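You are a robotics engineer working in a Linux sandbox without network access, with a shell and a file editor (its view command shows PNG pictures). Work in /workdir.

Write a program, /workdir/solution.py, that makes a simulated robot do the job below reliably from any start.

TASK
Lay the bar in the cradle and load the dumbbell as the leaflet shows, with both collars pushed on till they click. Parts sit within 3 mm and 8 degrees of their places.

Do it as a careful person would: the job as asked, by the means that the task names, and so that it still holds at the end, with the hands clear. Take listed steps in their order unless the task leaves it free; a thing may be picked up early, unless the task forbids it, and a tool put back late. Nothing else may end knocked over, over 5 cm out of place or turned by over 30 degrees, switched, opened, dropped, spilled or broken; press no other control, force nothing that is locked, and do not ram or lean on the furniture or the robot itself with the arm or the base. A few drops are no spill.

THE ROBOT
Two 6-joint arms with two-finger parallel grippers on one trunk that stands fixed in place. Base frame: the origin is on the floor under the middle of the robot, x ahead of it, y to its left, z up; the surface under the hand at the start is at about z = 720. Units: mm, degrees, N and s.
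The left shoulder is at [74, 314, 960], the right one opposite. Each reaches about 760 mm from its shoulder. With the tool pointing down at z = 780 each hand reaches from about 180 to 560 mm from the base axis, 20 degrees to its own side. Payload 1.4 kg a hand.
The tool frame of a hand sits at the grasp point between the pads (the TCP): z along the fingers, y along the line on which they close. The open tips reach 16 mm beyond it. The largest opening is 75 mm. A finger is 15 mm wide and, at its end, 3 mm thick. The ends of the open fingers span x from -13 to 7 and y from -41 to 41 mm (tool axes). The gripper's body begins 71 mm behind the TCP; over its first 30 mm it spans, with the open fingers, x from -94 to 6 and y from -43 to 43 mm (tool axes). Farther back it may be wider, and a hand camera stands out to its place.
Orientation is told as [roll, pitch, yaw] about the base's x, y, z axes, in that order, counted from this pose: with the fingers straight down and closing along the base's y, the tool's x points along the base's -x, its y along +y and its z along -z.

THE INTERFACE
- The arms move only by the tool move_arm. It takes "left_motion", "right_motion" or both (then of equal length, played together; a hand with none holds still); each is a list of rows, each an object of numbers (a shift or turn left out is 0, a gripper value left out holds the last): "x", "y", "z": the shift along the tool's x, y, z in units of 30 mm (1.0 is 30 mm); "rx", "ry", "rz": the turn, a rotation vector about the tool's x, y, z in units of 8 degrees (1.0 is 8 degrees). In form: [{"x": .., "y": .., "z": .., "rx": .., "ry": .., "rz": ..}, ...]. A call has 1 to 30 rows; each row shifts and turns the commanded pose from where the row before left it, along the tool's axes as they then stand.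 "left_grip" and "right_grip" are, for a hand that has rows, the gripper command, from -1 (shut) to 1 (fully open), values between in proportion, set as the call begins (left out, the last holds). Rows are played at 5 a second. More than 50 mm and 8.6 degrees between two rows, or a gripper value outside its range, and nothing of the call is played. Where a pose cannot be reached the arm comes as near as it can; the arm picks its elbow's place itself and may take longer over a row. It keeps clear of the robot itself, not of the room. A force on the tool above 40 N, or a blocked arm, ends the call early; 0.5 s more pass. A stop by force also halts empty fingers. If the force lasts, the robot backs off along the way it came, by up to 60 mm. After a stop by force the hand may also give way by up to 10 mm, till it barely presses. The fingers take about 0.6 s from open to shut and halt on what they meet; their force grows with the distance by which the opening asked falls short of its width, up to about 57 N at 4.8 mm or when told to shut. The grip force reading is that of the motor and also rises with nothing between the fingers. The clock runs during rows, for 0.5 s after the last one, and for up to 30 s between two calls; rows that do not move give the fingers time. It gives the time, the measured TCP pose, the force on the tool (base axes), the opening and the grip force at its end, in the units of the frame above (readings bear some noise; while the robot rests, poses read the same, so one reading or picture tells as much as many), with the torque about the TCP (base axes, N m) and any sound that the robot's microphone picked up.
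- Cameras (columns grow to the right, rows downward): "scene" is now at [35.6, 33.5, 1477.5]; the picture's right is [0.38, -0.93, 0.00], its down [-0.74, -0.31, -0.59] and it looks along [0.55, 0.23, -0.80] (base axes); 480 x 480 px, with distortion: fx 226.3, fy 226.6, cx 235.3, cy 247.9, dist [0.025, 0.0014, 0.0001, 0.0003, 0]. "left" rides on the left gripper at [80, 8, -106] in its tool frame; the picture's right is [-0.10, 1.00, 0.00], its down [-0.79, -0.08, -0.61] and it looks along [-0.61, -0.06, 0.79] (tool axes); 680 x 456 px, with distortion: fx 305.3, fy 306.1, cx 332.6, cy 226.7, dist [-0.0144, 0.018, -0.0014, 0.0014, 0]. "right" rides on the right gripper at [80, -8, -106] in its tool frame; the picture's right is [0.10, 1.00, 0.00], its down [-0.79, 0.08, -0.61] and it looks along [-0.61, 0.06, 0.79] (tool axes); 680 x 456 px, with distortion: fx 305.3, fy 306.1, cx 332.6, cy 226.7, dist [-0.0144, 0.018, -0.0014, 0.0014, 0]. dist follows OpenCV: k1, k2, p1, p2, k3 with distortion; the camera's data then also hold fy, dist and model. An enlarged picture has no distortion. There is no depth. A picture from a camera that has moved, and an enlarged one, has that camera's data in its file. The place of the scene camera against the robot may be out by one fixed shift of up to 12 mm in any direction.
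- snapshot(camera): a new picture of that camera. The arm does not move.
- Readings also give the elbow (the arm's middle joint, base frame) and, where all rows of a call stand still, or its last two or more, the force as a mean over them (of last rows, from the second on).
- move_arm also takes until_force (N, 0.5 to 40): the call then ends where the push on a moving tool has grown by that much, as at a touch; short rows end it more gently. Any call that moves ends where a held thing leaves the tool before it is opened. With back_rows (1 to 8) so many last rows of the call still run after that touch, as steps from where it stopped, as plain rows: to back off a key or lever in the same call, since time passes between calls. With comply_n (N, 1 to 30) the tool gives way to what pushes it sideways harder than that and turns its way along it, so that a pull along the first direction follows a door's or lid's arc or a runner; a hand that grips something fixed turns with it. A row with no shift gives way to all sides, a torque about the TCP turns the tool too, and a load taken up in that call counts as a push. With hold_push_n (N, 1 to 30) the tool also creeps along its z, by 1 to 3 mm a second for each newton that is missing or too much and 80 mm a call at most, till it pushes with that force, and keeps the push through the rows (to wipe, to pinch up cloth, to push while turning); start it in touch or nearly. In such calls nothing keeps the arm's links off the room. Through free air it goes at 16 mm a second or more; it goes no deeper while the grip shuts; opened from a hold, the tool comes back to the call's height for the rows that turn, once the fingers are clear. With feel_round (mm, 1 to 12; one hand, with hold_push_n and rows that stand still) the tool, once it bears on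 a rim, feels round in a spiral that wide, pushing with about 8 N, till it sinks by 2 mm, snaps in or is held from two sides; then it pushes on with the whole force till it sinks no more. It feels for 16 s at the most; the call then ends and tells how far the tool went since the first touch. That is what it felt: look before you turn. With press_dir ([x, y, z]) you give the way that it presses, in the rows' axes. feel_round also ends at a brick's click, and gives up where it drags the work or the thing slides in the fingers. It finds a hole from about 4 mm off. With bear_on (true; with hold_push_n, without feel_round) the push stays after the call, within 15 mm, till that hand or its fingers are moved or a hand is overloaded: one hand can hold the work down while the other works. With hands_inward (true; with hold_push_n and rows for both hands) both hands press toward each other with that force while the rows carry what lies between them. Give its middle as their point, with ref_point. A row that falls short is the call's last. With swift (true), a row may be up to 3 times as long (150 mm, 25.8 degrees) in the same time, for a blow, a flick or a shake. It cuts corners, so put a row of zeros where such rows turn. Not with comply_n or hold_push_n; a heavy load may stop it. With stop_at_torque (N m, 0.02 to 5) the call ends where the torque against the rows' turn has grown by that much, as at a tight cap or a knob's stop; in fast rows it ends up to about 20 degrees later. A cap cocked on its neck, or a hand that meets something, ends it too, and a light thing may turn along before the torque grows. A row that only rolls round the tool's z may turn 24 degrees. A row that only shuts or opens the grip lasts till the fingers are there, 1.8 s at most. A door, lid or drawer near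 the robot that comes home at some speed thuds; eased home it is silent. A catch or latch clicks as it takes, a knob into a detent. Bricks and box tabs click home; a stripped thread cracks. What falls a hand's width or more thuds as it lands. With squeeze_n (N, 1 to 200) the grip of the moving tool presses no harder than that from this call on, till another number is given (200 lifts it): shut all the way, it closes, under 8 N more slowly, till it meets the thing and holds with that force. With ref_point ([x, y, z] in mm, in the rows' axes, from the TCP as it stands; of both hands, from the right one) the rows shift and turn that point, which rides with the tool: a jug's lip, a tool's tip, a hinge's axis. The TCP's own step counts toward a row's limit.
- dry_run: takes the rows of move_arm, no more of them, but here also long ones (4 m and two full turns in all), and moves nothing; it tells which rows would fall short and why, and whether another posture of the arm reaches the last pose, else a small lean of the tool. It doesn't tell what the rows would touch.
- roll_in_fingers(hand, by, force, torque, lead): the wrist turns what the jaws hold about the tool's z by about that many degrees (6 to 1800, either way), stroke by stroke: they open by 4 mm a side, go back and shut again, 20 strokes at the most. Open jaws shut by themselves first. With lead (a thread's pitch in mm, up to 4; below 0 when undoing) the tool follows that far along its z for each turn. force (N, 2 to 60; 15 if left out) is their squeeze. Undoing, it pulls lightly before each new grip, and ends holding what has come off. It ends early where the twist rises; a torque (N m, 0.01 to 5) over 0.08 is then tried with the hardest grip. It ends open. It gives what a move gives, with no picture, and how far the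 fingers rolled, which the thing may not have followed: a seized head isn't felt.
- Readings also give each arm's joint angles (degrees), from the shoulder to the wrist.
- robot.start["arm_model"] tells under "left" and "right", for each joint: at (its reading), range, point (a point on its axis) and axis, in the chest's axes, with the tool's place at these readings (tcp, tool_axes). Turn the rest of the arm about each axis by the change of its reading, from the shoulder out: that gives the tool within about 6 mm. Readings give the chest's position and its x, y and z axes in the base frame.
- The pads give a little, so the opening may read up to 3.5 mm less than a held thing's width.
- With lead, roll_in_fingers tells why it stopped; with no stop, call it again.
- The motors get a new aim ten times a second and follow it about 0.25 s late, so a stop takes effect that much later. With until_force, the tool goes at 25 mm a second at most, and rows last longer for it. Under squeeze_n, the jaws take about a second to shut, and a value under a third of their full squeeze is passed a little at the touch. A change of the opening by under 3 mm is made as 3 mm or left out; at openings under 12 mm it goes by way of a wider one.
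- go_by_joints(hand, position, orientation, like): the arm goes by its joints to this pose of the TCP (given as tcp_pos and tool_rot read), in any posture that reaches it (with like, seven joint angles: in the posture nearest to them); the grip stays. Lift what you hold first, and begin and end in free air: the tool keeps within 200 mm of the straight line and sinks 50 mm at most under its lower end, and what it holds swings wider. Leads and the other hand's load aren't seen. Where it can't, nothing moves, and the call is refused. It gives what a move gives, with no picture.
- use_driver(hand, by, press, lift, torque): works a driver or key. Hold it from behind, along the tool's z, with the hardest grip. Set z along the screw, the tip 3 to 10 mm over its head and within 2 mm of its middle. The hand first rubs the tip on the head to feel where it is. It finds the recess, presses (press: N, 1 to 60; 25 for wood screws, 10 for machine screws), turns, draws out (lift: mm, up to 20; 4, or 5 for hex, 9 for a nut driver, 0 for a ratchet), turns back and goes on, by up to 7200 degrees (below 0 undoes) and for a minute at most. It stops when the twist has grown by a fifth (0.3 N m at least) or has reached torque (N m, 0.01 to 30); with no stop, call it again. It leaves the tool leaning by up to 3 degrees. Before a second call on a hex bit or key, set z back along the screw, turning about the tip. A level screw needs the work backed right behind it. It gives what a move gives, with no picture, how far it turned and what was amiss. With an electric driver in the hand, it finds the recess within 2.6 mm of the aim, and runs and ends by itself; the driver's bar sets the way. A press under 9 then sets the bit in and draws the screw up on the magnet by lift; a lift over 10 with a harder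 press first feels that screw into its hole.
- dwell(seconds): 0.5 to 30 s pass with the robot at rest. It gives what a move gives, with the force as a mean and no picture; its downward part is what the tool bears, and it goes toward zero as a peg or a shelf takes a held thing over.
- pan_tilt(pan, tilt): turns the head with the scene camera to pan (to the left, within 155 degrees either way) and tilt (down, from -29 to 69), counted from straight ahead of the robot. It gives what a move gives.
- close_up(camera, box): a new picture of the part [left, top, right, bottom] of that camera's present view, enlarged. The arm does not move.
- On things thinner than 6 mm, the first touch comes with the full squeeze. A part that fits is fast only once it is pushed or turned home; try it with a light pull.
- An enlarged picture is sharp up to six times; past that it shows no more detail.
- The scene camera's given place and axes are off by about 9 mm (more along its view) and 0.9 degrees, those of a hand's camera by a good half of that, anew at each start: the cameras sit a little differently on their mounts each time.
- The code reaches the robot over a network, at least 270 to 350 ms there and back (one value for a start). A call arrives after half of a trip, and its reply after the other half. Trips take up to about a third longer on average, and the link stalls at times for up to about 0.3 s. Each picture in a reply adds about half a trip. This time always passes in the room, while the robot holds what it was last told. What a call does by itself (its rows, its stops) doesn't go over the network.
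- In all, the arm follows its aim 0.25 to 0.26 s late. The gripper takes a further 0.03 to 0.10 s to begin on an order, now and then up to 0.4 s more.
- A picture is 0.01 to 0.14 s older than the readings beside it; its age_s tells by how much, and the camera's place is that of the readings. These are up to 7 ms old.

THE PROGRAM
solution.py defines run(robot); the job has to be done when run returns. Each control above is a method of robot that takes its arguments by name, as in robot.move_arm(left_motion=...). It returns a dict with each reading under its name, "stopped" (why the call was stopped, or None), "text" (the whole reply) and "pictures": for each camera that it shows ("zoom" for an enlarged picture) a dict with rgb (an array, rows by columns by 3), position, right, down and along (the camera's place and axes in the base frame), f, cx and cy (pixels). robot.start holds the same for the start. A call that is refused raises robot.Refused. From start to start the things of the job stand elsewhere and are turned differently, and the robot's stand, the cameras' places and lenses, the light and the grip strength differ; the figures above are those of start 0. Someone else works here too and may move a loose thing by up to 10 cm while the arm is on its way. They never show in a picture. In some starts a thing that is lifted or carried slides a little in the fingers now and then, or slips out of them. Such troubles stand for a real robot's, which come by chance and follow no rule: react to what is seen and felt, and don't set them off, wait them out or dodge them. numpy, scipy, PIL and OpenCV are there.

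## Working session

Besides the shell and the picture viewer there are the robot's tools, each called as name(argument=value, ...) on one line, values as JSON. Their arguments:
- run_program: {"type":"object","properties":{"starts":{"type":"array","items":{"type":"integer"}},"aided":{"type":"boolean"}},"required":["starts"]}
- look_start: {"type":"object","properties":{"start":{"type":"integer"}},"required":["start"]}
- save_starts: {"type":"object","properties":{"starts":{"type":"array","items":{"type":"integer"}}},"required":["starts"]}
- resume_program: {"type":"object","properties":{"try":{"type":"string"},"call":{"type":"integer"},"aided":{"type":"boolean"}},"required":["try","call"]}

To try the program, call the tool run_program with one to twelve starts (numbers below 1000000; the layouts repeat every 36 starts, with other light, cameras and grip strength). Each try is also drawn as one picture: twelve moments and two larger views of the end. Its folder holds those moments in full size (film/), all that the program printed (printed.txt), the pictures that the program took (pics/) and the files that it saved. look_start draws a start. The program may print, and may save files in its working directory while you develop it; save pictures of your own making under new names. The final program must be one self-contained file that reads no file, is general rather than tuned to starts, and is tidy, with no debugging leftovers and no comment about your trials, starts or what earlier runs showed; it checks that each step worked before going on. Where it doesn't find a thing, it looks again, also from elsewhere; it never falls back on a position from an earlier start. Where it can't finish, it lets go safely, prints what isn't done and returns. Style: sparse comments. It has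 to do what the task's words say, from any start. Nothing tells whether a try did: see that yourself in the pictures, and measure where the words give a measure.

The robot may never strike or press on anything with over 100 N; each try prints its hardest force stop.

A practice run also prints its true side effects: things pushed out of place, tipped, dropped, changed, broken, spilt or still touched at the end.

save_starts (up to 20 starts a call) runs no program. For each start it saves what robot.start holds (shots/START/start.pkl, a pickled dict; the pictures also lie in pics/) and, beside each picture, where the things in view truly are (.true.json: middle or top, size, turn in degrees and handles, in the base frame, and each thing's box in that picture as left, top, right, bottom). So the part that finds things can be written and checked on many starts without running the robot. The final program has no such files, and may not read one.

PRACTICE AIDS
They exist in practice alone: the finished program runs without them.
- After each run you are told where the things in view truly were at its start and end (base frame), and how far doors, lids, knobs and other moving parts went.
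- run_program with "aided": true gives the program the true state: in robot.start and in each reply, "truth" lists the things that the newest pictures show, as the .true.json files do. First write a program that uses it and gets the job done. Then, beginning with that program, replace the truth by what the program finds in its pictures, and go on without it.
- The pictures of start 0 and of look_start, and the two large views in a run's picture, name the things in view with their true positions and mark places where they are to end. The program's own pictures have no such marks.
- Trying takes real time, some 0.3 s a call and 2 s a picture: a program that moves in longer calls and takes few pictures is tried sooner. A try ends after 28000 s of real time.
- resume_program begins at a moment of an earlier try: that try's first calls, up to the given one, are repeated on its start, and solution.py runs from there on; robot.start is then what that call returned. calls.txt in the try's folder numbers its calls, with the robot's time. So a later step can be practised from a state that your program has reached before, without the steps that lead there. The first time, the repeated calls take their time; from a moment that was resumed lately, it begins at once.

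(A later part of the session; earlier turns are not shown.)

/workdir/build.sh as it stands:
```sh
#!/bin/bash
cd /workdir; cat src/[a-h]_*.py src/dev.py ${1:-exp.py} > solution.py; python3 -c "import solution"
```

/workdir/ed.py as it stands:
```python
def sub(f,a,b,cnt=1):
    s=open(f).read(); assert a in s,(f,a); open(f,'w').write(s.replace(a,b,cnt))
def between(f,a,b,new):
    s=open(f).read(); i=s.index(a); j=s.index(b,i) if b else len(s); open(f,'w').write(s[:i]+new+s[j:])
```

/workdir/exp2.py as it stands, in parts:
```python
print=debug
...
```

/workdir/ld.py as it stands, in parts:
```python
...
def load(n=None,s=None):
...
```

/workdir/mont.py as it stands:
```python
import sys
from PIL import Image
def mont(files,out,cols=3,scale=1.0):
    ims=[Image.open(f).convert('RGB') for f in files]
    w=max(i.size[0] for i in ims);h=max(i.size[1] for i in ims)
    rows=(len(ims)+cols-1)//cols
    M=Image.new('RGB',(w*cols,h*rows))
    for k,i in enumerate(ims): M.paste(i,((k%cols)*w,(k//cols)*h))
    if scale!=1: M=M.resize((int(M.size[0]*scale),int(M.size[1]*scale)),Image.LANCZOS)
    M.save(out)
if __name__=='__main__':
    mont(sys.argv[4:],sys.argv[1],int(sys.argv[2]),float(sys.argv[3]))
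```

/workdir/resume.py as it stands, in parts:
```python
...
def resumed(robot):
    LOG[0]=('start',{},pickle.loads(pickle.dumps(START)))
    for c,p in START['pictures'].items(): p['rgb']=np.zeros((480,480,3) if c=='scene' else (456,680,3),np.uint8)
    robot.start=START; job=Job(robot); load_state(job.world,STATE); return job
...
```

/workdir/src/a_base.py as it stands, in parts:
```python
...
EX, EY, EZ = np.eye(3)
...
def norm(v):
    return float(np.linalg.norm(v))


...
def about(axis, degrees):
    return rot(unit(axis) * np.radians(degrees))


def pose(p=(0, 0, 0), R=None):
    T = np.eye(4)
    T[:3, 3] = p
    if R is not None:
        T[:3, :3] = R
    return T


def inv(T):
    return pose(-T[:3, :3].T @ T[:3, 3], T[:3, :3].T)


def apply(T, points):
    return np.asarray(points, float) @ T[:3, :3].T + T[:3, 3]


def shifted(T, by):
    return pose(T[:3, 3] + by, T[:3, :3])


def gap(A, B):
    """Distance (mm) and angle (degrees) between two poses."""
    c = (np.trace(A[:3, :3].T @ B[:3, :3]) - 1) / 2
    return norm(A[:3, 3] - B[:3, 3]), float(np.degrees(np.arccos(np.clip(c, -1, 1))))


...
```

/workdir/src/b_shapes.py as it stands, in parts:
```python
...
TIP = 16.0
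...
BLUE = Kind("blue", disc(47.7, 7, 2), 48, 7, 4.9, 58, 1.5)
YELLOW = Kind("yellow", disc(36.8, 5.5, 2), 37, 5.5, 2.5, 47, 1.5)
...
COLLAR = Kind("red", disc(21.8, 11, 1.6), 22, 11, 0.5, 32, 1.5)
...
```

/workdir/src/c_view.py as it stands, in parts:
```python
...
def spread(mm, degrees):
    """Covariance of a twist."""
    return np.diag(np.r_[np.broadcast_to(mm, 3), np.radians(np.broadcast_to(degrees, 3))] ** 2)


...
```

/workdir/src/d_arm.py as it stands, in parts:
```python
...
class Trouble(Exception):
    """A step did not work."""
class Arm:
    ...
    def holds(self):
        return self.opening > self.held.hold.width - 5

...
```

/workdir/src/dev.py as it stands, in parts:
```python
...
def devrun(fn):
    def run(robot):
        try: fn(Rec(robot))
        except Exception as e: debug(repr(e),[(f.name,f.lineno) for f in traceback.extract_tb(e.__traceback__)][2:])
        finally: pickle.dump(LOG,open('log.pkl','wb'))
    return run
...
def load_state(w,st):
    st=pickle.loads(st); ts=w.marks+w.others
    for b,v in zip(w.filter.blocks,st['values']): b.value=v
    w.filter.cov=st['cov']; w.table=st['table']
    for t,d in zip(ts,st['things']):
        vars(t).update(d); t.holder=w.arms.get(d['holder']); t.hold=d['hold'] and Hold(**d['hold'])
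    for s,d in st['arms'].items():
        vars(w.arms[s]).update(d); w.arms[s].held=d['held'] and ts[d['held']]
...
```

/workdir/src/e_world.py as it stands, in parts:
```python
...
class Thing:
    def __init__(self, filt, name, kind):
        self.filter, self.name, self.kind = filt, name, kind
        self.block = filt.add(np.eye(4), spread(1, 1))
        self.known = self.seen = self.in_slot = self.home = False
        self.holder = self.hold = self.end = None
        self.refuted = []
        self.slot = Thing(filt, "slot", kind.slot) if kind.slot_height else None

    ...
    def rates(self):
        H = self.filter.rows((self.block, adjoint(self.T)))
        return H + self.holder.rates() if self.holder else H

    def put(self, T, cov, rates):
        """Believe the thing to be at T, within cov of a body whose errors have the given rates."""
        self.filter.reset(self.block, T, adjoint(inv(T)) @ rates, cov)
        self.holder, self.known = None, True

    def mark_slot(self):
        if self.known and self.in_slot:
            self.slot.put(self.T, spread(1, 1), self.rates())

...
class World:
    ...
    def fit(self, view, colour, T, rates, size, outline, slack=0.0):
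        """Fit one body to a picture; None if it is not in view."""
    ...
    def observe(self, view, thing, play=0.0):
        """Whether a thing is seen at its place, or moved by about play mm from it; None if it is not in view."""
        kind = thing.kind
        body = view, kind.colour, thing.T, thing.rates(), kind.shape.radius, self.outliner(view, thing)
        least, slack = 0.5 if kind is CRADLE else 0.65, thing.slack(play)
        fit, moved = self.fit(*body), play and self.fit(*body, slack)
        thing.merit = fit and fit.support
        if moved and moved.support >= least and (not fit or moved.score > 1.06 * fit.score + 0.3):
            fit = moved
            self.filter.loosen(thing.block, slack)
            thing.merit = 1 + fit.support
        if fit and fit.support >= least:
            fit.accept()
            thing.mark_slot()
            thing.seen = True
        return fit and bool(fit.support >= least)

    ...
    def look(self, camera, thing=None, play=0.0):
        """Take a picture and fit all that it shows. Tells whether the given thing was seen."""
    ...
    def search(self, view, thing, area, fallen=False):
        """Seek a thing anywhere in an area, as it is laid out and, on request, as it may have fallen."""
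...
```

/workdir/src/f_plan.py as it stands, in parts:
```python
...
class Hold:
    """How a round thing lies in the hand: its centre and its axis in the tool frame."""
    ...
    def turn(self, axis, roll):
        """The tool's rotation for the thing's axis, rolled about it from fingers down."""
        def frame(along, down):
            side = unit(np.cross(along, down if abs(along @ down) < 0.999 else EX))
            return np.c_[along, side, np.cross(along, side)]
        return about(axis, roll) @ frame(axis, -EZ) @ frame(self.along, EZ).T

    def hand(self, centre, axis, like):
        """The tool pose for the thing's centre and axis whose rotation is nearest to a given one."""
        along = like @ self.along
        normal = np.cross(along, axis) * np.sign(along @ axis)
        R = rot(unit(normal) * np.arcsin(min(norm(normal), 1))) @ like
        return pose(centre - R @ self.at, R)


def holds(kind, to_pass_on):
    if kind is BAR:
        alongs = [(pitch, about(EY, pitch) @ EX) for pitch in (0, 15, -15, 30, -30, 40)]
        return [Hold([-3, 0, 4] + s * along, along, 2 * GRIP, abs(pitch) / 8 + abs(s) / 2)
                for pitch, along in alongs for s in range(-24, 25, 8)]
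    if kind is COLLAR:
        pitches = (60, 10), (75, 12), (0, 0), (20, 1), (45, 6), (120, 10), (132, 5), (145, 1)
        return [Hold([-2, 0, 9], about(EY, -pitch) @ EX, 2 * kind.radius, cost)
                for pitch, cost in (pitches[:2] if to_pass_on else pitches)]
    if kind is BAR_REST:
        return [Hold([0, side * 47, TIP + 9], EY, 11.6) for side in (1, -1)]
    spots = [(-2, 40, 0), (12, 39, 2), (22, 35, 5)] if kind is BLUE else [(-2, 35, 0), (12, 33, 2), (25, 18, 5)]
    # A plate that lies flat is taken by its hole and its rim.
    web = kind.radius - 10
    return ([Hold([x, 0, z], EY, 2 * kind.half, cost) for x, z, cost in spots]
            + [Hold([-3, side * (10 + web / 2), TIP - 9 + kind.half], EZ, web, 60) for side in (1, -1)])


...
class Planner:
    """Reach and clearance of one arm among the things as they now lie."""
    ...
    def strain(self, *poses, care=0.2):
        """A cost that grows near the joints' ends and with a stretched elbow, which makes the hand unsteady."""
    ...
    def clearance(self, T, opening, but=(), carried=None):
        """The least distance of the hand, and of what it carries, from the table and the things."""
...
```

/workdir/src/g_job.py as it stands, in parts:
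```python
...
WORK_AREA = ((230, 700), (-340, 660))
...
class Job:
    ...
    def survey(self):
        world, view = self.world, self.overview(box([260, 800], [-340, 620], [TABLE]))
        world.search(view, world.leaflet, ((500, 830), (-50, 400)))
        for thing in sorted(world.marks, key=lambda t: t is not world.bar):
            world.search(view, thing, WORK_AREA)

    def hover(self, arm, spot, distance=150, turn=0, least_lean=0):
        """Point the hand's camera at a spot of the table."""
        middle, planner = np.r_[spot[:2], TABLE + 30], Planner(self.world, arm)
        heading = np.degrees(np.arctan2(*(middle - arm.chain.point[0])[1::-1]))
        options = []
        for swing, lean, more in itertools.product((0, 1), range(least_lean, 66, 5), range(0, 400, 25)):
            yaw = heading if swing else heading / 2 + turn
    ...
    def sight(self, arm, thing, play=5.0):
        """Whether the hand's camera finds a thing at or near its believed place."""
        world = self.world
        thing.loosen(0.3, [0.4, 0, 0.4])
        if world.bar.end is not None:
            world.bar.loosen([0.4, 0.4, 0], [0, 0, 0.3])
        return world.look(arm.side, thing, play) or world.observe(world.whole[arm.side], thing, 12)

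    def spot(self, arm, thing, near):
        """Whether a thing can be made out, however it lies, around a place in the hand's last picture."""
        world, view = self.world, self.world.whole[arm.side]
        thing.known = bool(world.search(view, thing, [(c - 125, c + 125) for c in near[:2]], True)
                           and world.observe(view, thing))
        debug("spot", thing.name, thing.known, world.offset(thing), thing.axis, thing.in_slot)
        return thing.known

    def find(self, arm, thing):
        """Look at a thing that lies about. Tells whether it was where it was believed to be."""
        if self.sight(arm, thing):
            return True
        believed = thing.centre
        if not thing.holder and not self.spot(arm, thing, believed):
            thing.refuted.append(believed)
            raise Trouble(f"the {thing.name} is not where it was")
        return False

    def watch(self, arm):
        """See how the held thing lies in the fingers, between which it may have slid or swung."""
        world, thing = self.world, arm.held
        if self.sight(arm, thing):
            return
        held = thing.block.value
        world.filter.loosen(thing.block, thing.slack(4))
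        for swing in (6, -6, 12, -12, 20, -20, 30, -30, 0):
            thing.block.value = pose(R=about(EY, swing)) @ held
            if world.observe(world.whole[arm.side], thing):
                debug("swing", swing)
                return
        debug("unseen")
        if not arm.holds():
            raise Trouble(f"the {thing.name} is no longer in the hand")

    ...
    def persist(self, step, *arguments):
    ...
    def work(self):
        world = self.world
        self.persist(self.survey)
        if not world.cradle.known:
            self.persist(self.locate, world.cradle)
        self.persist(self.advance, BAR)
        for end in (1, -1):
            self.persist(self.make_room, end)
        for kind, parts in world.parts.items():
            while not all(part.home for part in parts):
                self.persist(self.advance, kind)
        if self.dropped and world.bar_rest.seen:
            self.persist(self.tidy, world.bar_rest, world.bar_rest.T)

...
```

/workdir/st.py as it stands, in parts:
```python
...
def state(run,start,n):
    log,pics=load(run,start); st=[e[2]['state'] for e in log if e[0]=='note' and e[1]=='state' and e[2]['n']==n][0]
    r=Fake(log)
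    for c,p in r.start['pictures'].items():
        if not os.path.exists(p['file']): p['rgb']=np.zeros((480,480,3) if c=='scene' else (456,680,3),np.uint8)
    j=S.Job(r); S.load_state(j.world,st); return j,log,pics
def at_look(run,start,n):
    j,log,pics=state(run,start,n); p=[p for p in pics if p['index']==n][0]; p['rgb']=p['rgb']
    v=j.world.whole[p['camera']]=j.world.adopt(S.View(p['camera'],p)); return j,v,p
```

View /workdir/tmp/m.png

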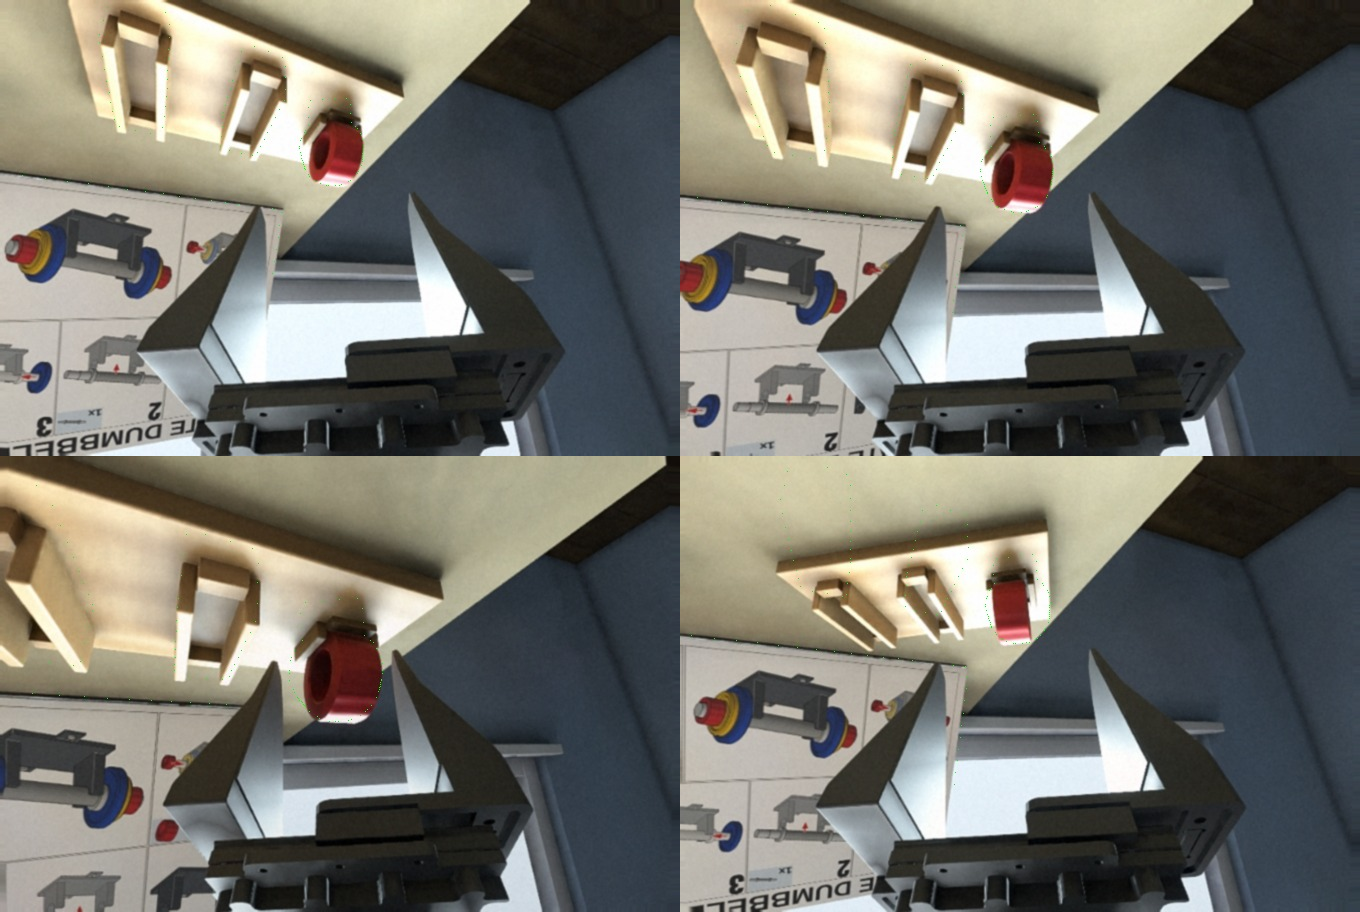

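```bash
cd /workdir && cat ld.py st.py tr.py; cat > t33.py <<'E'
import sys,glob,pickle,numpy as np
rows=[]
for d in sorted(glob.glob('runs/037_*')+glob.glob('runs/038_*')+glob.glob('runs/044_*')):
    log=pickle.load(open(d+'/log.pkl','rb')); out=[]
    for e in log:
        if e[0]=='note' and e[1]=='look':
            k=e[2]; hand=k['arm'][k['camera']][:3,3]
            for name,T,m in k['things']:
                if name=='collar' and abs(T[2,3]-752)<14 and np.linalg.norm(T[:3,3]-hand)<110:
                    tr=[x for x in k['truth'] or [] if 'collar' in x['name'] and np.linalg.norm(np.array(x['centre'])-T[:3,3])<40 and abs(x['centre'][2]-752)<3]
                    if tr:
                        a=np.degrees(np.arctan2(-T[0,1],T[1,1]))
                        key=[q for q in tr[0] if 'turn' in q or 'yaw' in q][0]
                        out.append('%d:%s/%d'%(k['n'],'--' if m is None else '%d'%(m*100),(a-tr[0][key]+90)%180-90))
    print(d[5:],' '.join(out))
E
python3 t33.py
```

```text
import pickle,glob,cv2,numpy as np,os,json
np.set_printoptions(precision=2,suppress=True,linewidth=170)
def rundir(n=None,s=None):
    ds=sorted(glob.glob('/workdir/runs/*'))
    if n is None: return ds[-1]
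    return [d for d in ds if int(os.path.basename(d).split('_')[0])==int(n) and (s is None or d.endswith('start%d'%int(s)))][0]
class Pic(dict):
    def __missing__(s,k):
        if k=='rgb':
            return cv2.imread(s['file'])[...,::-1].copy()
        raise KeyError(k)
def load(n=None,s=None):
    d=rundir(n,s); log=pickle.load(open(d+'/log.pkl','rb'))
    files=sorted(glob.glob(d+'/pics/*.png'),key=lambda f:int(os.path.basename(f).split('_')[0]))
    pics=[]; last=log[0][2]
    last['pictures']={c:Pic(p,file=f'{d}/pics/000_{c}.png') for c,p in last['pictures'].items()}
    for i,e in enumerate(log[1:]):
        if e[0]=='note': continue
        if 'clock' in e[2]: last=e[2]
        for c,p in list(e[2]['pictures'].items()):
            e[2]['pictures'][c]=Pic(p,camera=e[1].get('camera'),kind=c,box=e[1].get('box'),reading=last,truth=e[2].get('truth'),index=i+1)
            pics.append(e[2]['pictures'][c])
    for p,f in zip(pics[::-1],files[::-1]): p['file']=f
    return log,pics
class Fake:
    class Refused(Exception): pass
    def __init__(s,log): s.start=log[0][2]
def draw(S,w,view,things=None,scale=2,fingers=False):
    im=cv2.resize(view.rgb.clip(0,255).astype(np.uint8)[...,::-1],None,fx=scale,fy=scale,interpolation=cv2.INTER_CUBIC)
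    eye=w.eye(view)
    for t in (things or w.things):
        if not t.known: continue
        M=S.inv(eye)@t.T
        p,_=w.outliner(view,t)(M)
        for u,v in (view.project(S.apply(M,p))+0.5)*scale: 
            if 0<=v<im.shape[0] and 0<=u<im.shape[1]: im[int(v),int(u)]=(0,255,0)
    if view.camera in w.arms:
        a=w.arms[view.camera]; M=S.inv(eye)@a.T
        p,_=S.finger_shape(a.opening).outline(S.inv(M)[:3,3])
        for u,v in (view.project(S.apply(M,p))+0.5)*scale: 
            if 0<=v<im.shape[0] and 0<=u<im.shape[1]: im[int(v),int(u)]=(255,0,255)
    return im
from ld import *; import solution as S
def state(run,start,n):
    log,pics=load(run,start); st=[e[2]['state'] for e in log if e[0]=='note' and e[1]=='state' and e[2]['n']==n][0]
    r=Fake(log)
    for c,p in r.start['pictures'].items():
        if not os.path.exists(p['file']): p['rgb']=np.zeros((480,480,3) if c=='scene' else (456,680,3),np.uint8)
    j=S.Job(r); S.load_state(j.world,st); return j,log,pics
def at_look(run,start,n):
    j,log,pics=state(run,start,n); p=[p for p in pics if p['index']==n][0]; p['rgb']=p['rgb']
    v=j.world.whole[p['camera']]=j.world.adopt(S.View(p['camera'],p)); return j,v,p
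import sys; from ld import *
log,_=load(sys.argv[1],sys.argv[2]); lo,hi=int(sys.argv[3]),int(sys.argv[4]); last=None
for n,e in enumerate([e for e in log if e[0]!='note']):
    if lo<=n<=hi and e[2].get('truth'):
        s=' '.join(f"{x['name'][:7]}{np.round(x['centre']).astype(int)}{x['yaw']:.0f}" for x in e[2]['truth'] if any(k in x['name'] for k in sys.argv[5:]))
        if s!=last and s: print(n,s)
        last=s
037_start100 75:39/-58 136:88/0 139:91/0 161:34/-58 163:97/0 166:100/0 198:97/0 200:95/-1 203:94/0
037_start102 94:80/1 177:98/0 181:93/0 207:99/1 210:93/1 213:99/1 248:90/0 250:98/0 253:93/0
037_start103 69:92/1 136:92/0 142:86/0 166:100/0 168:100/0 171:100/0 212:96/0 214:98/0 217:92/0
037_start104 73:92/1 88:96/1 148:90/0 152:92/-1 181:94/0 183:99/-1 186:88/0 199:94/0 201:98/0 205:98/0
037_start105 73:32/-58 132:94/0 157:55/-58 159:94/0 162:196/0 189:98/0 191:100/0 196:97/0
037_start76 77:95/0 141:96/0 144:96/0 147:96/0 179:98/0 181:97/0 185:98/0 218:96/0 220:98/0 223:100/0
037_start92 75:84/0 132:96/0 136:95/0 167:99/0 169:100/0 173:94/0 205:90/0 207:94/0 210:100/0
037_start93 98:84/0 169:97/0 172:91/-1 198:98/-1 200:100/-1 203:98/-1 236:98/0 238:97/0 241:98/0
037_start94 72:93/0 129:93/0 161:97/0 163:98/0 166:100/0 198:96/0 200:98/0 204:98/0
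037_start97 69:98/0 126:98/0 152:98/0 154:100/0 157:100/0 184:97/0 186:100/0 190:99/0
037_start98 79:88/0 95:90/0 157:92/0 160:90/0 193:96/0 195:92/0 199:98/0 236:95/0 238:96/0 241:98/0
037_start99 86:97/0 157:94/0 160:96/0 183:95/0 185:92/0 188:82/0 224:96/0 226:99/-1 229:88/0
038_start109 76:94/0 154:95/0 179:99/0 181:99/0 184:98/0 219:97/0 222:95/0 225:198/0
038_start113 71:94/1 137:95/0 165:97/0 167:96/0 170:92/0 183:88/-51 185:89/-51 188:97/-52 221:100/0 223:100/0 226:93/1
038_start114 118:94/1 174:94/0 177:82/0 201:100/0 203:100/0 206:100/0 237:95/0 239:98/0 242:97/0
038_start117 
038_start118 117:39/-60 182:100/0 185:91/0 209:87/0 211:93/0 214:95/0 240:71/-60 242:63/-60 244:82/0 247:99/0
038_start122 130:98/0 195:96/0 225:98/0 227:100/0 230:92/0 258:96/0 260:96/0 263:96/0
038_start123 73:86/0 207:90/0 210:97/-1 232:96/-1 234:96/-1 237:196/0 268:97/0 270:195/0 273:98/0
038_start126 95:95/1 158:96/0 162:93/0 190:94/1 192:100/1 195:93/1 205:98/0 207:97/1 210:96/1 236:94/0 238:95/0 244:92/0
038_start127 69:96/0 133:95/0 136:97/0 160:98/0 162:100/0 165:100/0
038_start138 103:89/0 164:98/0 169:87/0 191:97/0 194:97/0 197:98/0 211:87/-10 213:86/-10 216:68/-10 253:92/0 255:98/0 258:90/0
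038_start142 146:96/0 209:94/0 212:90/0 236:93/0 238:93/0 241:95/0 277:98/0 279:99/0 282:100/0
038_start88 71:97/0 128:86/0 131:93/0 177:97/0 179:97/0 182:92/0 196:100/62 198:100/63 201:95/63 230:97/0 232:100/0 235:100/0
044_start144 120:36/20 179:94/-1 182:86/0 206:89/0 208:96/0 211:94/0 242:194/1 244:97/0 247:98/0
044_start146 131:35/-82 193:93/0 197:88/0 223:28/-82 225:99/0 230:200/-1 257:90/0 259:194/0 262:98/0
044_start147 86:88/0 161:39/60 164:35/60 197:97/0 199:93/0 202:95/0 234:62/60 236:89/0 239:96/0
044_start148 79:27/-61 141:96/-1 144:90/-1 173:93/-1 175:89/-1 178:97/-1 193:41/-54 195:98/0 198:98/0
044_start151 110:42/-60 168:97/0 194:98/0 196:98/0 199:99/0 229:45/-52 231:98/0 234:100/0
044_start152 100:90/1 158:96/0 161:98/0 192:97/0 194:91/0 197:100/0 228:97/0 230:96/0 233:100/0
044_start155 79:38/-61 139:90/0 173:94/0 175:93/0 178:92/0 226:71/-58 228:67/-58 231:49/-58 237:77/87 239:58/87 241:192/0 244:97/0
044_start156 118:99/0 182:90/0 185:91/0 210:92/-1 212:97/-1 215:88/-1 245:100/0 247:96/0 250:100/0
044_start157 107:92/0 170:98/0 173:94/0 201:88/0 203:96/0 206:88/0 238:97/0 240:100/0 244:100/0
044_start161 120:96/0 194:91/0 200:93/0 224:94/0 226:98/0 229:100/0 261:94/0 263:95/0 266:94/0
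044_start167 122:31/-52 179:94/0 182:100/0 210:70/-53 212:63/-53 214:97/0 217:93/0 249:99/0 251:97/0 254:96/0
044_start168 
```

```bash
cd /workdir && cat ed.py && tail -32 runs/044_start168/out.txt | head -24 && ls runs/044_start168/ov* | tail -22 | head -8
```

```text
def sub(f,a,b,cnt=1):
    s=open(f).read(); assert a in s,(f,a); open(f,'w').write(s.replace(a,b,cnt))
def between(f,a,b,new):
    s=open(f).read(); i=s.index(a); j=s.index(b,i) if b else len(s); open(f,'w').write(s[:i]+new+s[j:])
7 plan left 0 23
19 bar opening 27.7 [ 0.36 -0.38 -0.27]
21 left lean 35 1.2
30 peck 0 [ 0.5  0.3 21.7] [ 0.9 -0.3  4.8] [-0.01  1.    0.  ]
36 bar [-0.   1.7 -0.3]
36 plan left -1 4
47 blue plate opening 14.0 [ 3.2 -0.6  0.4]
49 left lean 50 7.8
50 DROP blue plate [-74.7 129.2  51.9]
51 TROUBLE 'test drop')
57 spot blue plate True [-64.1 178.5 -38.3] [ 0.39 -0.28  0.88] False
57 plan left -1 453
69 TROUBLE 'the blue plate cannot be gripped as it lies')
70 plan left -1 453
74 TROUBLE 'the blue plate cannot be gripped as it lies')
75 plan left -1 453
79 TROUBLE 'the blue plate cannot be gripped as it lies')
80 plan left -1 453
84 TROUBLE 'the blue plate cannot be gripped as it lies')
85 plan left -1 453
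89 TROUBLE 'the blue plate cannot be gripped as it lies')
90 The job cannot be finished: the blue plate cannot be gripped as it lies.
94 last cradle 0.8295762020390095
94 last bar 0.9002961102311641
runs/044_start168/ov_018.jpg
runs/044_start168/ov_021.jpg
runs/044_start168/ov_023.jpg
runs/044_start168/ov_026.jpg
runs/044_start168/ov_029.jpg
runs/044_start168/ov_032.jpg
runs/044_start168/ov_036.jpg
runs/044_start168/ov_038.jpg
```

```bash
cd /workdir && ls runs/044_start168/ov* | tail -16 | tr '\n' ' '; ls runs/044_start168/film | tr '\n' ' '; python3 mont.py tmp/m.png 2 1 runs/044_start168/ov_057.jpg $(ls runs/044_start168/pics/*zoom*.png | tail -1)
cat > t34.py <<'E'
from st import *
j,v,p=at_look(44,168,57)
log,_=load(44,168)
ns=[e[2]['n'] for e in log if e[0]=='note' and e[1]=='state']; print(ns)
j,log,pics=state(44,168,[n for n in ns if n>70][0]); w=j.world
t=[t for t in w.parts[S.BLUE] if not t.in_slot][0]; print(t.centre,t.axis)
for o in w.things: print(o.name,o.centre,o.axis)
pl=S.Planner(w,j.left)
for tilt in (0,20,-20,35,-35):
  for hold in S.holds(S.BLUE,True):
    if hold.along[2]: hold.along=S.about(S.EY,tilt)@hold.along
    elif tilt: continue
    res=[]
    for sign in (1,-1):
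        for roll in range(-180,180,10):
            T=hold.hand(t.centre,t.axis,hold.turn(sign*t.axis,roll))
            c=pl.strain(T,S.shifted(T,45*S.EZ),T@S.pose(-50*S.EZ))
            room=min(pl.clearance(T@S.pose(-b*S.EZ),hold.width+10,[t]) for b in (0,25,50))
            res.append((room,c,sign,roll))
    print(tilt,hold.at,'reach',[(round(r),round(c),s,ro) for r,c,s,ro in sorted(res)[::-1] if c<np.inf][:3],'any',round(max(res)[0]))
E
python3 t34.py
```

```text
runs/044_start168/ov_036.jpg runs/044_start168/ov_038.jpg runs/044_start168/ov_040.jpg runs/044_start168/ov_043.jpg runs/044_start168/ov_049.jpg runs/044_start168/ov_057.jpg runs/044_start168/ov_067.jpg runs/044_start168/ov_069.jpg runs/044_start168/ov_072.jpg runs/044_start168/ov_074.jpg runs/044_start168/ov_077.jpg runs/044_start168/ov_079.jpg runs/044_start168/ov_082.jpg runs/044_start168/ov_084.jpg runs/044_start168/ov_087.jpg runs/044_start168/ov_089.jpg 00_0s.png 01_10s.png 02_57s.png 03_69s.png 04_93s.png 05_106s.png 06_126s.png 07_142s.png 08_180s.png 09_201s.png 10_246s.png 11_249s.png Traceback (most recent call last):
  File "/workdir/t34.py", line 2, in <module>
    j,v,p=at_look(44,168,57)
          ~~~~~~~^^^^^^^^^^^
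  File "/workdir/st.py", line 9, in at_look
    j,log,pics=state(run,start,n); p=[p for p in pics if p['index']==n][0]; p['rgb']=p['rgb']
                                     ~~~~~~~~~~~~~~~~~~~~~~~~~~~~~~~~~~^^^
IndexError: list index out of range
```

View /workdir/tmp/m.png

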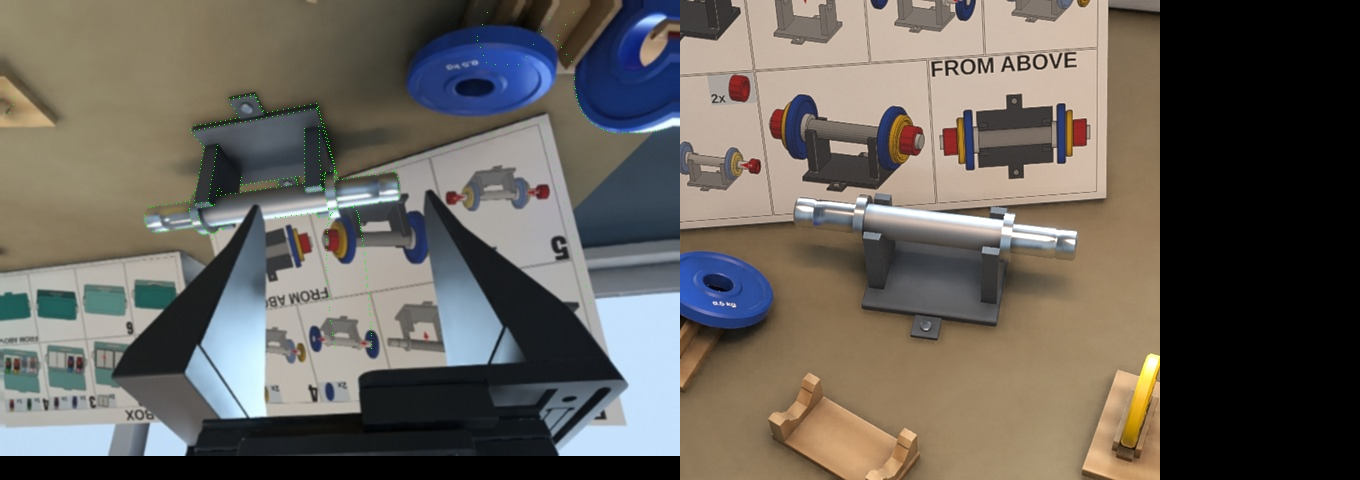

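```bash
cd /workdir && sed -i '2d' t34.py && python3 t34.py
```

```text
[6, 7, 9, 11, 13, 15, 18, 21, 23, 26, 29, 32, 36, 38, 40, 43, 49, 57, 61, 63, 67, 69, 72, 74, 77, 79, 82, 84, 87, 89, 93, 94]
[556.94 321.56 748.86] [ 0.38 -0.28  0.88]
cradle [621.1  141.29 719.99] [0. 1. 0.]
blue plate [529.16 403.8  778.05] [0.2  0.98 0.  ]
blue plate [556.94 321.56 748.86] [ 0.38 -0.28  0.88]
yellow plate [491.47 -42.72 767.06] [ 0.2   0.98 -0.  ]
yellow plate [ 479.41 -102.    767.19] [ 0.19  0.98 -0.  ]
collar [ 461.94 -160.17  752.01] [0.19 0.98 0.  ]
collar [542.1  461.04 751.78] [-0.94 -0.34  0.02]
bar [620.6  142.64 787.22] [-0.  1.  0.]
bar rest [438.11 183.53 719.99] [ 0.4   0.92 -0.  ]
leaflet [692.74 205.78 720.  ] [-0.25  0.97  0.  ]
slot [529.16 403.8  778.05] [0.2  0.98 0.  ]
slot [517.13 345.28 778.05] [0.2  0.98 0.  ]
slot [491.47 -42.72 767.06] [ 0.2   0.98 -0.  ]
slot [ 479.41 -102.    767.19] [ 0.19  0.98 -0.  ]
slot [ 461.94 -160.17  752.01] [0.19 0.98 0.  ]
slot [542.1  461.04 751.78] [-0.94 -0.34  0.02]
0 [-2.  0. 40.] reach [(-7, 2, -1, -30), (-8, 0, -1, -20), (-12, 14, -1, -40)] any -2
0 [12.  0. 39.] reach [(-4, 1, -1, -30), (-8, 12, -1, -40), (-8, 0, -1, -20)] any -1
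0 [22.  0. 35.] reach [(-7, 10, -1, -40), (-7, 0, -1, -30), (-9, 0, -1, -20)] any -1
0 [-3. 29. 14.] reach [] any 9
0 [ -3. -29.  14.] reach [] any 8
20 [-3. 29. 14.] reach [] any 6
20 [ -3. -29.  14.] reach [] any 8
-20 [-3. 29. 14.] reach [] any 7
-20 [ -3. -29.  14.] reach [] any 8
35 [-3. 29. 14.] reach [(5, 1, -1, -40), (5, 1, -1, -30), (3, 1, -1, -20)] any 5
35 [ -3. -29.  14.] reach [(4, 9, -1, -80), (4, 1, -1, -70), (3, 15, -1, -10)] any 8
-35 [-3. 29. 14.] reach [] any 5
-35 [ -3. -29.  14.] reach [] any 8
```

```bash
cd /workdir && cat resume.py exp1.py && python3 - <<'E'
from ed import *
sub('src/f_plan.py','''            + [Hold([-3, side * (10 + web / 2), TIP - 9 + kind.half], EZ, web, 60) for side in (1, -1)])''',
'''            + [Hold([-3, side * (10 + web / 2), TIP - 9] + kind.half * along, along, web, 60 + 20 * along[0])
               for side in (1, -1) for along in (about(EY, slant) @ EZ for slant in (0, 20, 38))])''')
sub('src/e_world.py','''        self.refuted = []
''','''        self.refuted, self.support = [], 0.0
''')
sub('src/e_world.py','self.known = self.seen = self.in_slot','self.known = self.in_slot')
sub('src/e_world.py','thing.seen = True','thing.support = fit.support')
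sub('src/g_job.py','world.bar_rest.seen','world.bar_rest.support')
sub('src/g_job.py','''            world.search(view, thing, WORK_AREA)
''','''            world.search(view, thing, WORK_AREA)
        # A collar's outline hardly tells its turn from afar, but it stands in line with the plates of its rest.
        for collar, plate in itertools.product(world.parts[COLLAR], world.parts[YELLOW] + world.parts[BLUE]):
            x, y, _ = abs(apply(inv(plate.T), collar.centre))
            if collar.known and plate.known and x < 20 and y < 140:
                collar.put(pose(collar.centre, plate.T[:3, :3]), spread(1, 1), collar.rates())
                collar.mark_slot()
''')
between('src/g_job.py','''        if self.sight(arm, thing):
            return True
        believed''','''    def watch''','''        sighted, believed = self.sight(arm, thing), thing.T
        if thing.holder or sighted and (thing.kind is not COLLAR or thing.support > 0.82):
            return sighted
        if not self.spot(arm, thing, thing.centre):
            thing.refuted.append(believed[:3, 3])
            raise Trouble(f"the {thing.name} is not where it was")
        return gap(believed, thing.T)[0] < 5 and abs(thing.axis @ believed[:3, 1]) > 0.99

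''')
E
grep -n "\.seen\b" src/*.py; ./build.sh; ls shots | tr '\n' ' '; grep -l "survey\|WORK_AREA" t*.py
```

```text
import sys,base64,zlib,subprocess; from ld import *
log=pickle.load(open(rundir(sys.argv[1],sys.argv[2])+'/log.pkl','rb')); st=[e[2]['state'] for e in log if e[0]=='note' and e[1]=='state' and e[2]['n']==int(sys.argv[3])][0]
open('tmp/res.py','w').write('''import base64,zlib
STATE,START=pickle.loads(zlib.decompress(base64.b64decode(%r)))
def resumed(robot):
    LOG[0]=('start',{},pickle.loads(pickle.dumps(START)))
    for c,p in START['pictures'].items(): p['rgb']=np.zeros((480,480,3) if c=='scene' else (456,680,3),np.uint8)
    robot.start=START; job=Job(robot); load_state(job.world,STATE); return job
'''%base64.b64encode(zlib.compress(pickle.dumps((st,log[0][2]))))+open(sys.argv[4]).read())
subprocess.run(['./build.sh','tmp/res.py'])
print=debug
def main(robot):
    job=resumed(robot); job.calibrated={job.left}; arm=job.left; world=job.world
    job.dropped=True; world.bar_rest.seen=True
    t=[t for t in world.marks if t.hold and t.end is None and not t.in_slot][0]
    world.look('left'); job.spot(arm,t,t.centre)
    try:
        if not world.bar.home: job.persist(job.advance,BAR)
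        elif t.kind is COLLAR:
            for _ in range(2): job.persist(job.advance,COLLAR)
        else:
            job.persist(job.advance,BLUE)
        job.persist(job.tidy,world.bar_rest,world.bar_rest.T)
    finally: pass
run=devrun(main)
0 1 10 11 12 13 14 15 16 17 18 19 2 20 21 22 23 24 25 26 27 28 29 3 30 31 32 33 34 35 4 5 6 7 8 9 t23.py
```

```bash
cd /workdir && cat > t35.py <<'E'
from st import *
import itertools
for d in sorted(glob.glob('runs/037_*')+glob.glob('runs/038_*')+glob.glob('runs/044_*')):
    run,s=int(d[5:8]),int(d.split('start')[1])
    j,log,_=state(run,s,7); ns=[e[2]['n'] for e in log if e[0]=='note' and e[1]=='state' and e[2]['n']>7] if 1 else 0
    S.load_state(j.world,[e[2]['state'] for e in log if e[0]=='note' and e[1]=='state'][2]); w=j.world
    tr={}
    for e in log[:14]:
        if e[0]!='note':
            for x in e[2].get('truth') or []:
                if 'collar' in x['name']: tr[tuple(np.round(x['centre']))]=x['yaw']
    out=[]
    for c in w.parts[S.COLLAR]:
        yaw=min(tr.items(),key=lambda kv:S.norm(c.centre-kv[0]))[1]
        err=lambda t:round((np.degrees(np.arctan2(-t.T[0,1],t.T[1,1]))-yaw+90)%180-90)
        out.append('%d ->'%err(c))
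        for p in w.parts[S.YELLOW]+w.parts[S.BLUE]:
            x,y,_=abs(S.apply(S.inv(p.T),c.centre))
            if y<140: out.append('(%d,%d:%d)'%(x,y,err(p)))
    print(s,*out)
E
sed -i 's/j,log,_=state(run,s,7);.*/log,_=load(run,s); j,log,_=state(run,s,[e[2]["n"] for e in log if e[0]=="note" and e[1]=="state"][2])/' t35.py; python3 t35.py
cat > exp1.py <<'E'
print=debug
def main(robot):
    job=resumed(robot); job.calibrated={job.left}; arm=job.left; world=job.world
    t=[t for t in world.marks if t.hold and t.end is None and not t.in_slot][0]
    world.look('left'); job.spot(arm,t,t.centre)
    job.persist(job.advance,BLUE)
run=devrun(main)
E
python3 resume.py 44 168 57 exp1.py
```

```text
100 -11 -> (8,59:0) (6,120:-1) -69 -> (6,62:-5) (1,123:0)
102 -2 -> (7,120:1) (10,58:3) 3 -> (19,116:3) (4,57:1)
103 -6 -> (8,59:0) (7,119:0) 6 -> (2,60:1) (1,120:0)
104 11 -> (4,117:0) (2,57:2) 2 -> (12,119:2) (8,60:0)
105 1 -> (12,62:1) (13,122:0) -86 -> (4,55:0) (2,115:1)
76 7 -> (2,62:0) (2,124:0) -1 -> (1,120:0) (0,59:0)
92 -1 -> (5,61:0) (3,122:-1) 0 -> (2,61:0) (1,122:-1)
93 -10 -> (12,115:0) (9,56:0) 1 -> (1,120:0) (2,60:1)
94 -8 -> (6,58:-1) (7,119:0) 14 -> (0,58:1) (0,118:0)
97 -5 -> (10,119:0) (9,58:-2) 7 -> (3,60:1) (4,121:1)
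98 5 -> (5,61:1) (6,121:1) -5 -> (11,57:-1) (12,117:0)
99 -7 -> (8,59:-1) (9,120:-1) -8 -> (6,61:-1) (5,122:0)
109 1 -> (4,59:-2) (7,117:0) 8 -> (1,57:1) (1,115:0)
113 -5 -> (6,60:-1) (5,121:-1) 20 -> (2,61:0) (3,121:0)
114 -6 -> (8,59:-1) (7,119:-1) 19 -> (0,59:0) (0,119:0)
117 -4 -> (6,58:-2) (11,118:1) -7 -> (3,58:1) (5,119:1)
118 -4 -> (6,117:-1) (6,59:-1) -68 -> (0,113:0) (0,54:0)
122 0 -> (3,124:0) (5,62:1) 5 -> (2,59:0) (21,119:2)
123 3 -> (6,123:-2) (9,61:0) 2 -> (1,61:-1) (0,122:-1)
126 1 -> (6,60:0) (4,122:0) 2 -> (5,61:0) (8,122:0)
127 -2 -> (7,118:-1) (6,58:-1) -15 -> (2,59:0) (1,119:-1)
138 2 -> (5,61:0) (6,121:1) -3 -> (9,122:0) (9,60:-1)
142 1 -> (14,123:2) (13,61:0) -9 -> (0,57:-1) (2,118:1)
88 -5 -> (8,61:0) (9,122:0) -4 -> (1,123:-1) (2,61:-1)
144 -1 -> (11,119:0) (10,60:1) 32 -> (0,60:0) (2,121:1)
146 0 -> (11,61:3) (10,121:0) -87 -> (3,120:0) (0,59:1)
147 3 -> (4,57:0) (3,116:0) 59 -> (7,56:-1) (7,115:0)
148 -6 -> (12,58:-1) (8,120:-3) -74 -> (1,55:0) (3,115:-1)
151 2 -> (7,59:0) (5,120:-1) -76 -> (2,57:0) (1,118:0)
152 -6 -> (6,59:0) (7,118:0) 9 -> (4,62:1) (3,122:0)
155 -5 -> (7,117:-1) (8,56:0) -89 -> (2,54:0) (3,114:0)
156 3 -> (11,122:0) (9,61:0) -3 -> (2,60:0) (0,121:-2)
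157 1 -> (6,122:-1) (9,60:1) -10 -> (2,120:0) (3,60:-1)
161 25 -> (1,60:0) (2,120:0) 0 -> (10,60:1) (13,117:3)
167 -1 -> (5,121:0) (5,60:0) -76 -> (3,57:1) (4,118:1)
168 -1 -> (11,121:0) (10,60:-1) -78 -> (4,53:0) (3,114:1)
```

resume_program(try="044_start168", call=56, aided=true)

```text
start 168: the program ran to its end; ended at 299 s after 51 calls; force stops 0; side effects: none; picture: runs/045_start168/film.png
truly, at the start (base frame, mm): dumbbell bar middle [480.0, 191.0, 745.0], turned -168.0 degrees; blue weight plate middle [528.0, 402.0, 778.0], turned -12.0 degrees; yellow weight plate middle [490.0, -44.0, 767.0], turned 169.0 degrees; blue weight plate middle [516.0, 344.0, 778.0], turned -12.0 degrees; yellow weight plate middle [478.0, -103.0, 767.0], turned 169.0 degrees; red collar middle [542.0, 461.0, 752.0], turned -12.0 degrees; red collar middle [461.0, -161.0, 752.0], turned -11.0 degrees; white rope tray middle [474.0, -445.0, 745.0], turned -90.0 degrees; blue wound rope middle [435.0, -656.0, 736.0], turned -2.0 degrees; orange wound rope middle [551.0, -300.0, 736.0], turned -92.0 degrees; plate rest middle [533.0, 402.0, 735.0], turned -102.0 degrees; bar rest middle [437.0, 182.0, 737.0], turned -114.0 degrees
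truly, at the end (base frame, mm): dumbbell bar middle [620.0, 141.0, 788.0], turned 90.0 degrees; blue weight plate middle [528.0, 403.0, 778.0], turned -12.0 degrees; yellow weight plate middle [490.0, -44.0, 767.0], turned 169.0 degrees; blue weight plate middle [620.0, 67.0, 787.0], turned -178.0 degrees; yellow weight plate middle [478.0, -103.0, 767.0], turned 169.0 degrees; red collar middle [542.0, 462.0, 752.0], turned -12.0 degrees; red collar middle [461.0, -161.0, 752.0], turned -11.0 degrees; bar rest middle [437.0, 182.0, 737.0], turned -114.0 degrees; plate rest middle [475.0, -102.0, 732.0], turned -101.0 degrees; leaflet middle [776.0, 228.0, 853.0], turned -75.0 degrees; plate rest middle [532.0, 403.0, 735.0], turned -102.0 degrees
```

```bash
cd /workdir && python3 - <<'E'
from ed import *
sub('src/g_job.py','x < 20 and y < 140','x < 30 and y < 140')
E
cat runs/045_start168/out.txt; ./build.sh; cp -r src src_v6
```

```text
1 spot blue plate True [-64.  178.6 -38.5] [ 0.39 -0.28  0.88] False
1 plan left -1 275
17 blue plate opening 37.5 [1.8 0.  0.9]
30 blue plate opening 14.0 [ 1.6 -0.1  0. ]
37 right lean 50 12.4
46   try [   0.7 -130.1    0.1] [  -0.1 -113.2    0.3]
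47   push 0.5 [  0.6 -72.4   0.7]
51 blue plate [  0.4 -73.7  -0.8]
```

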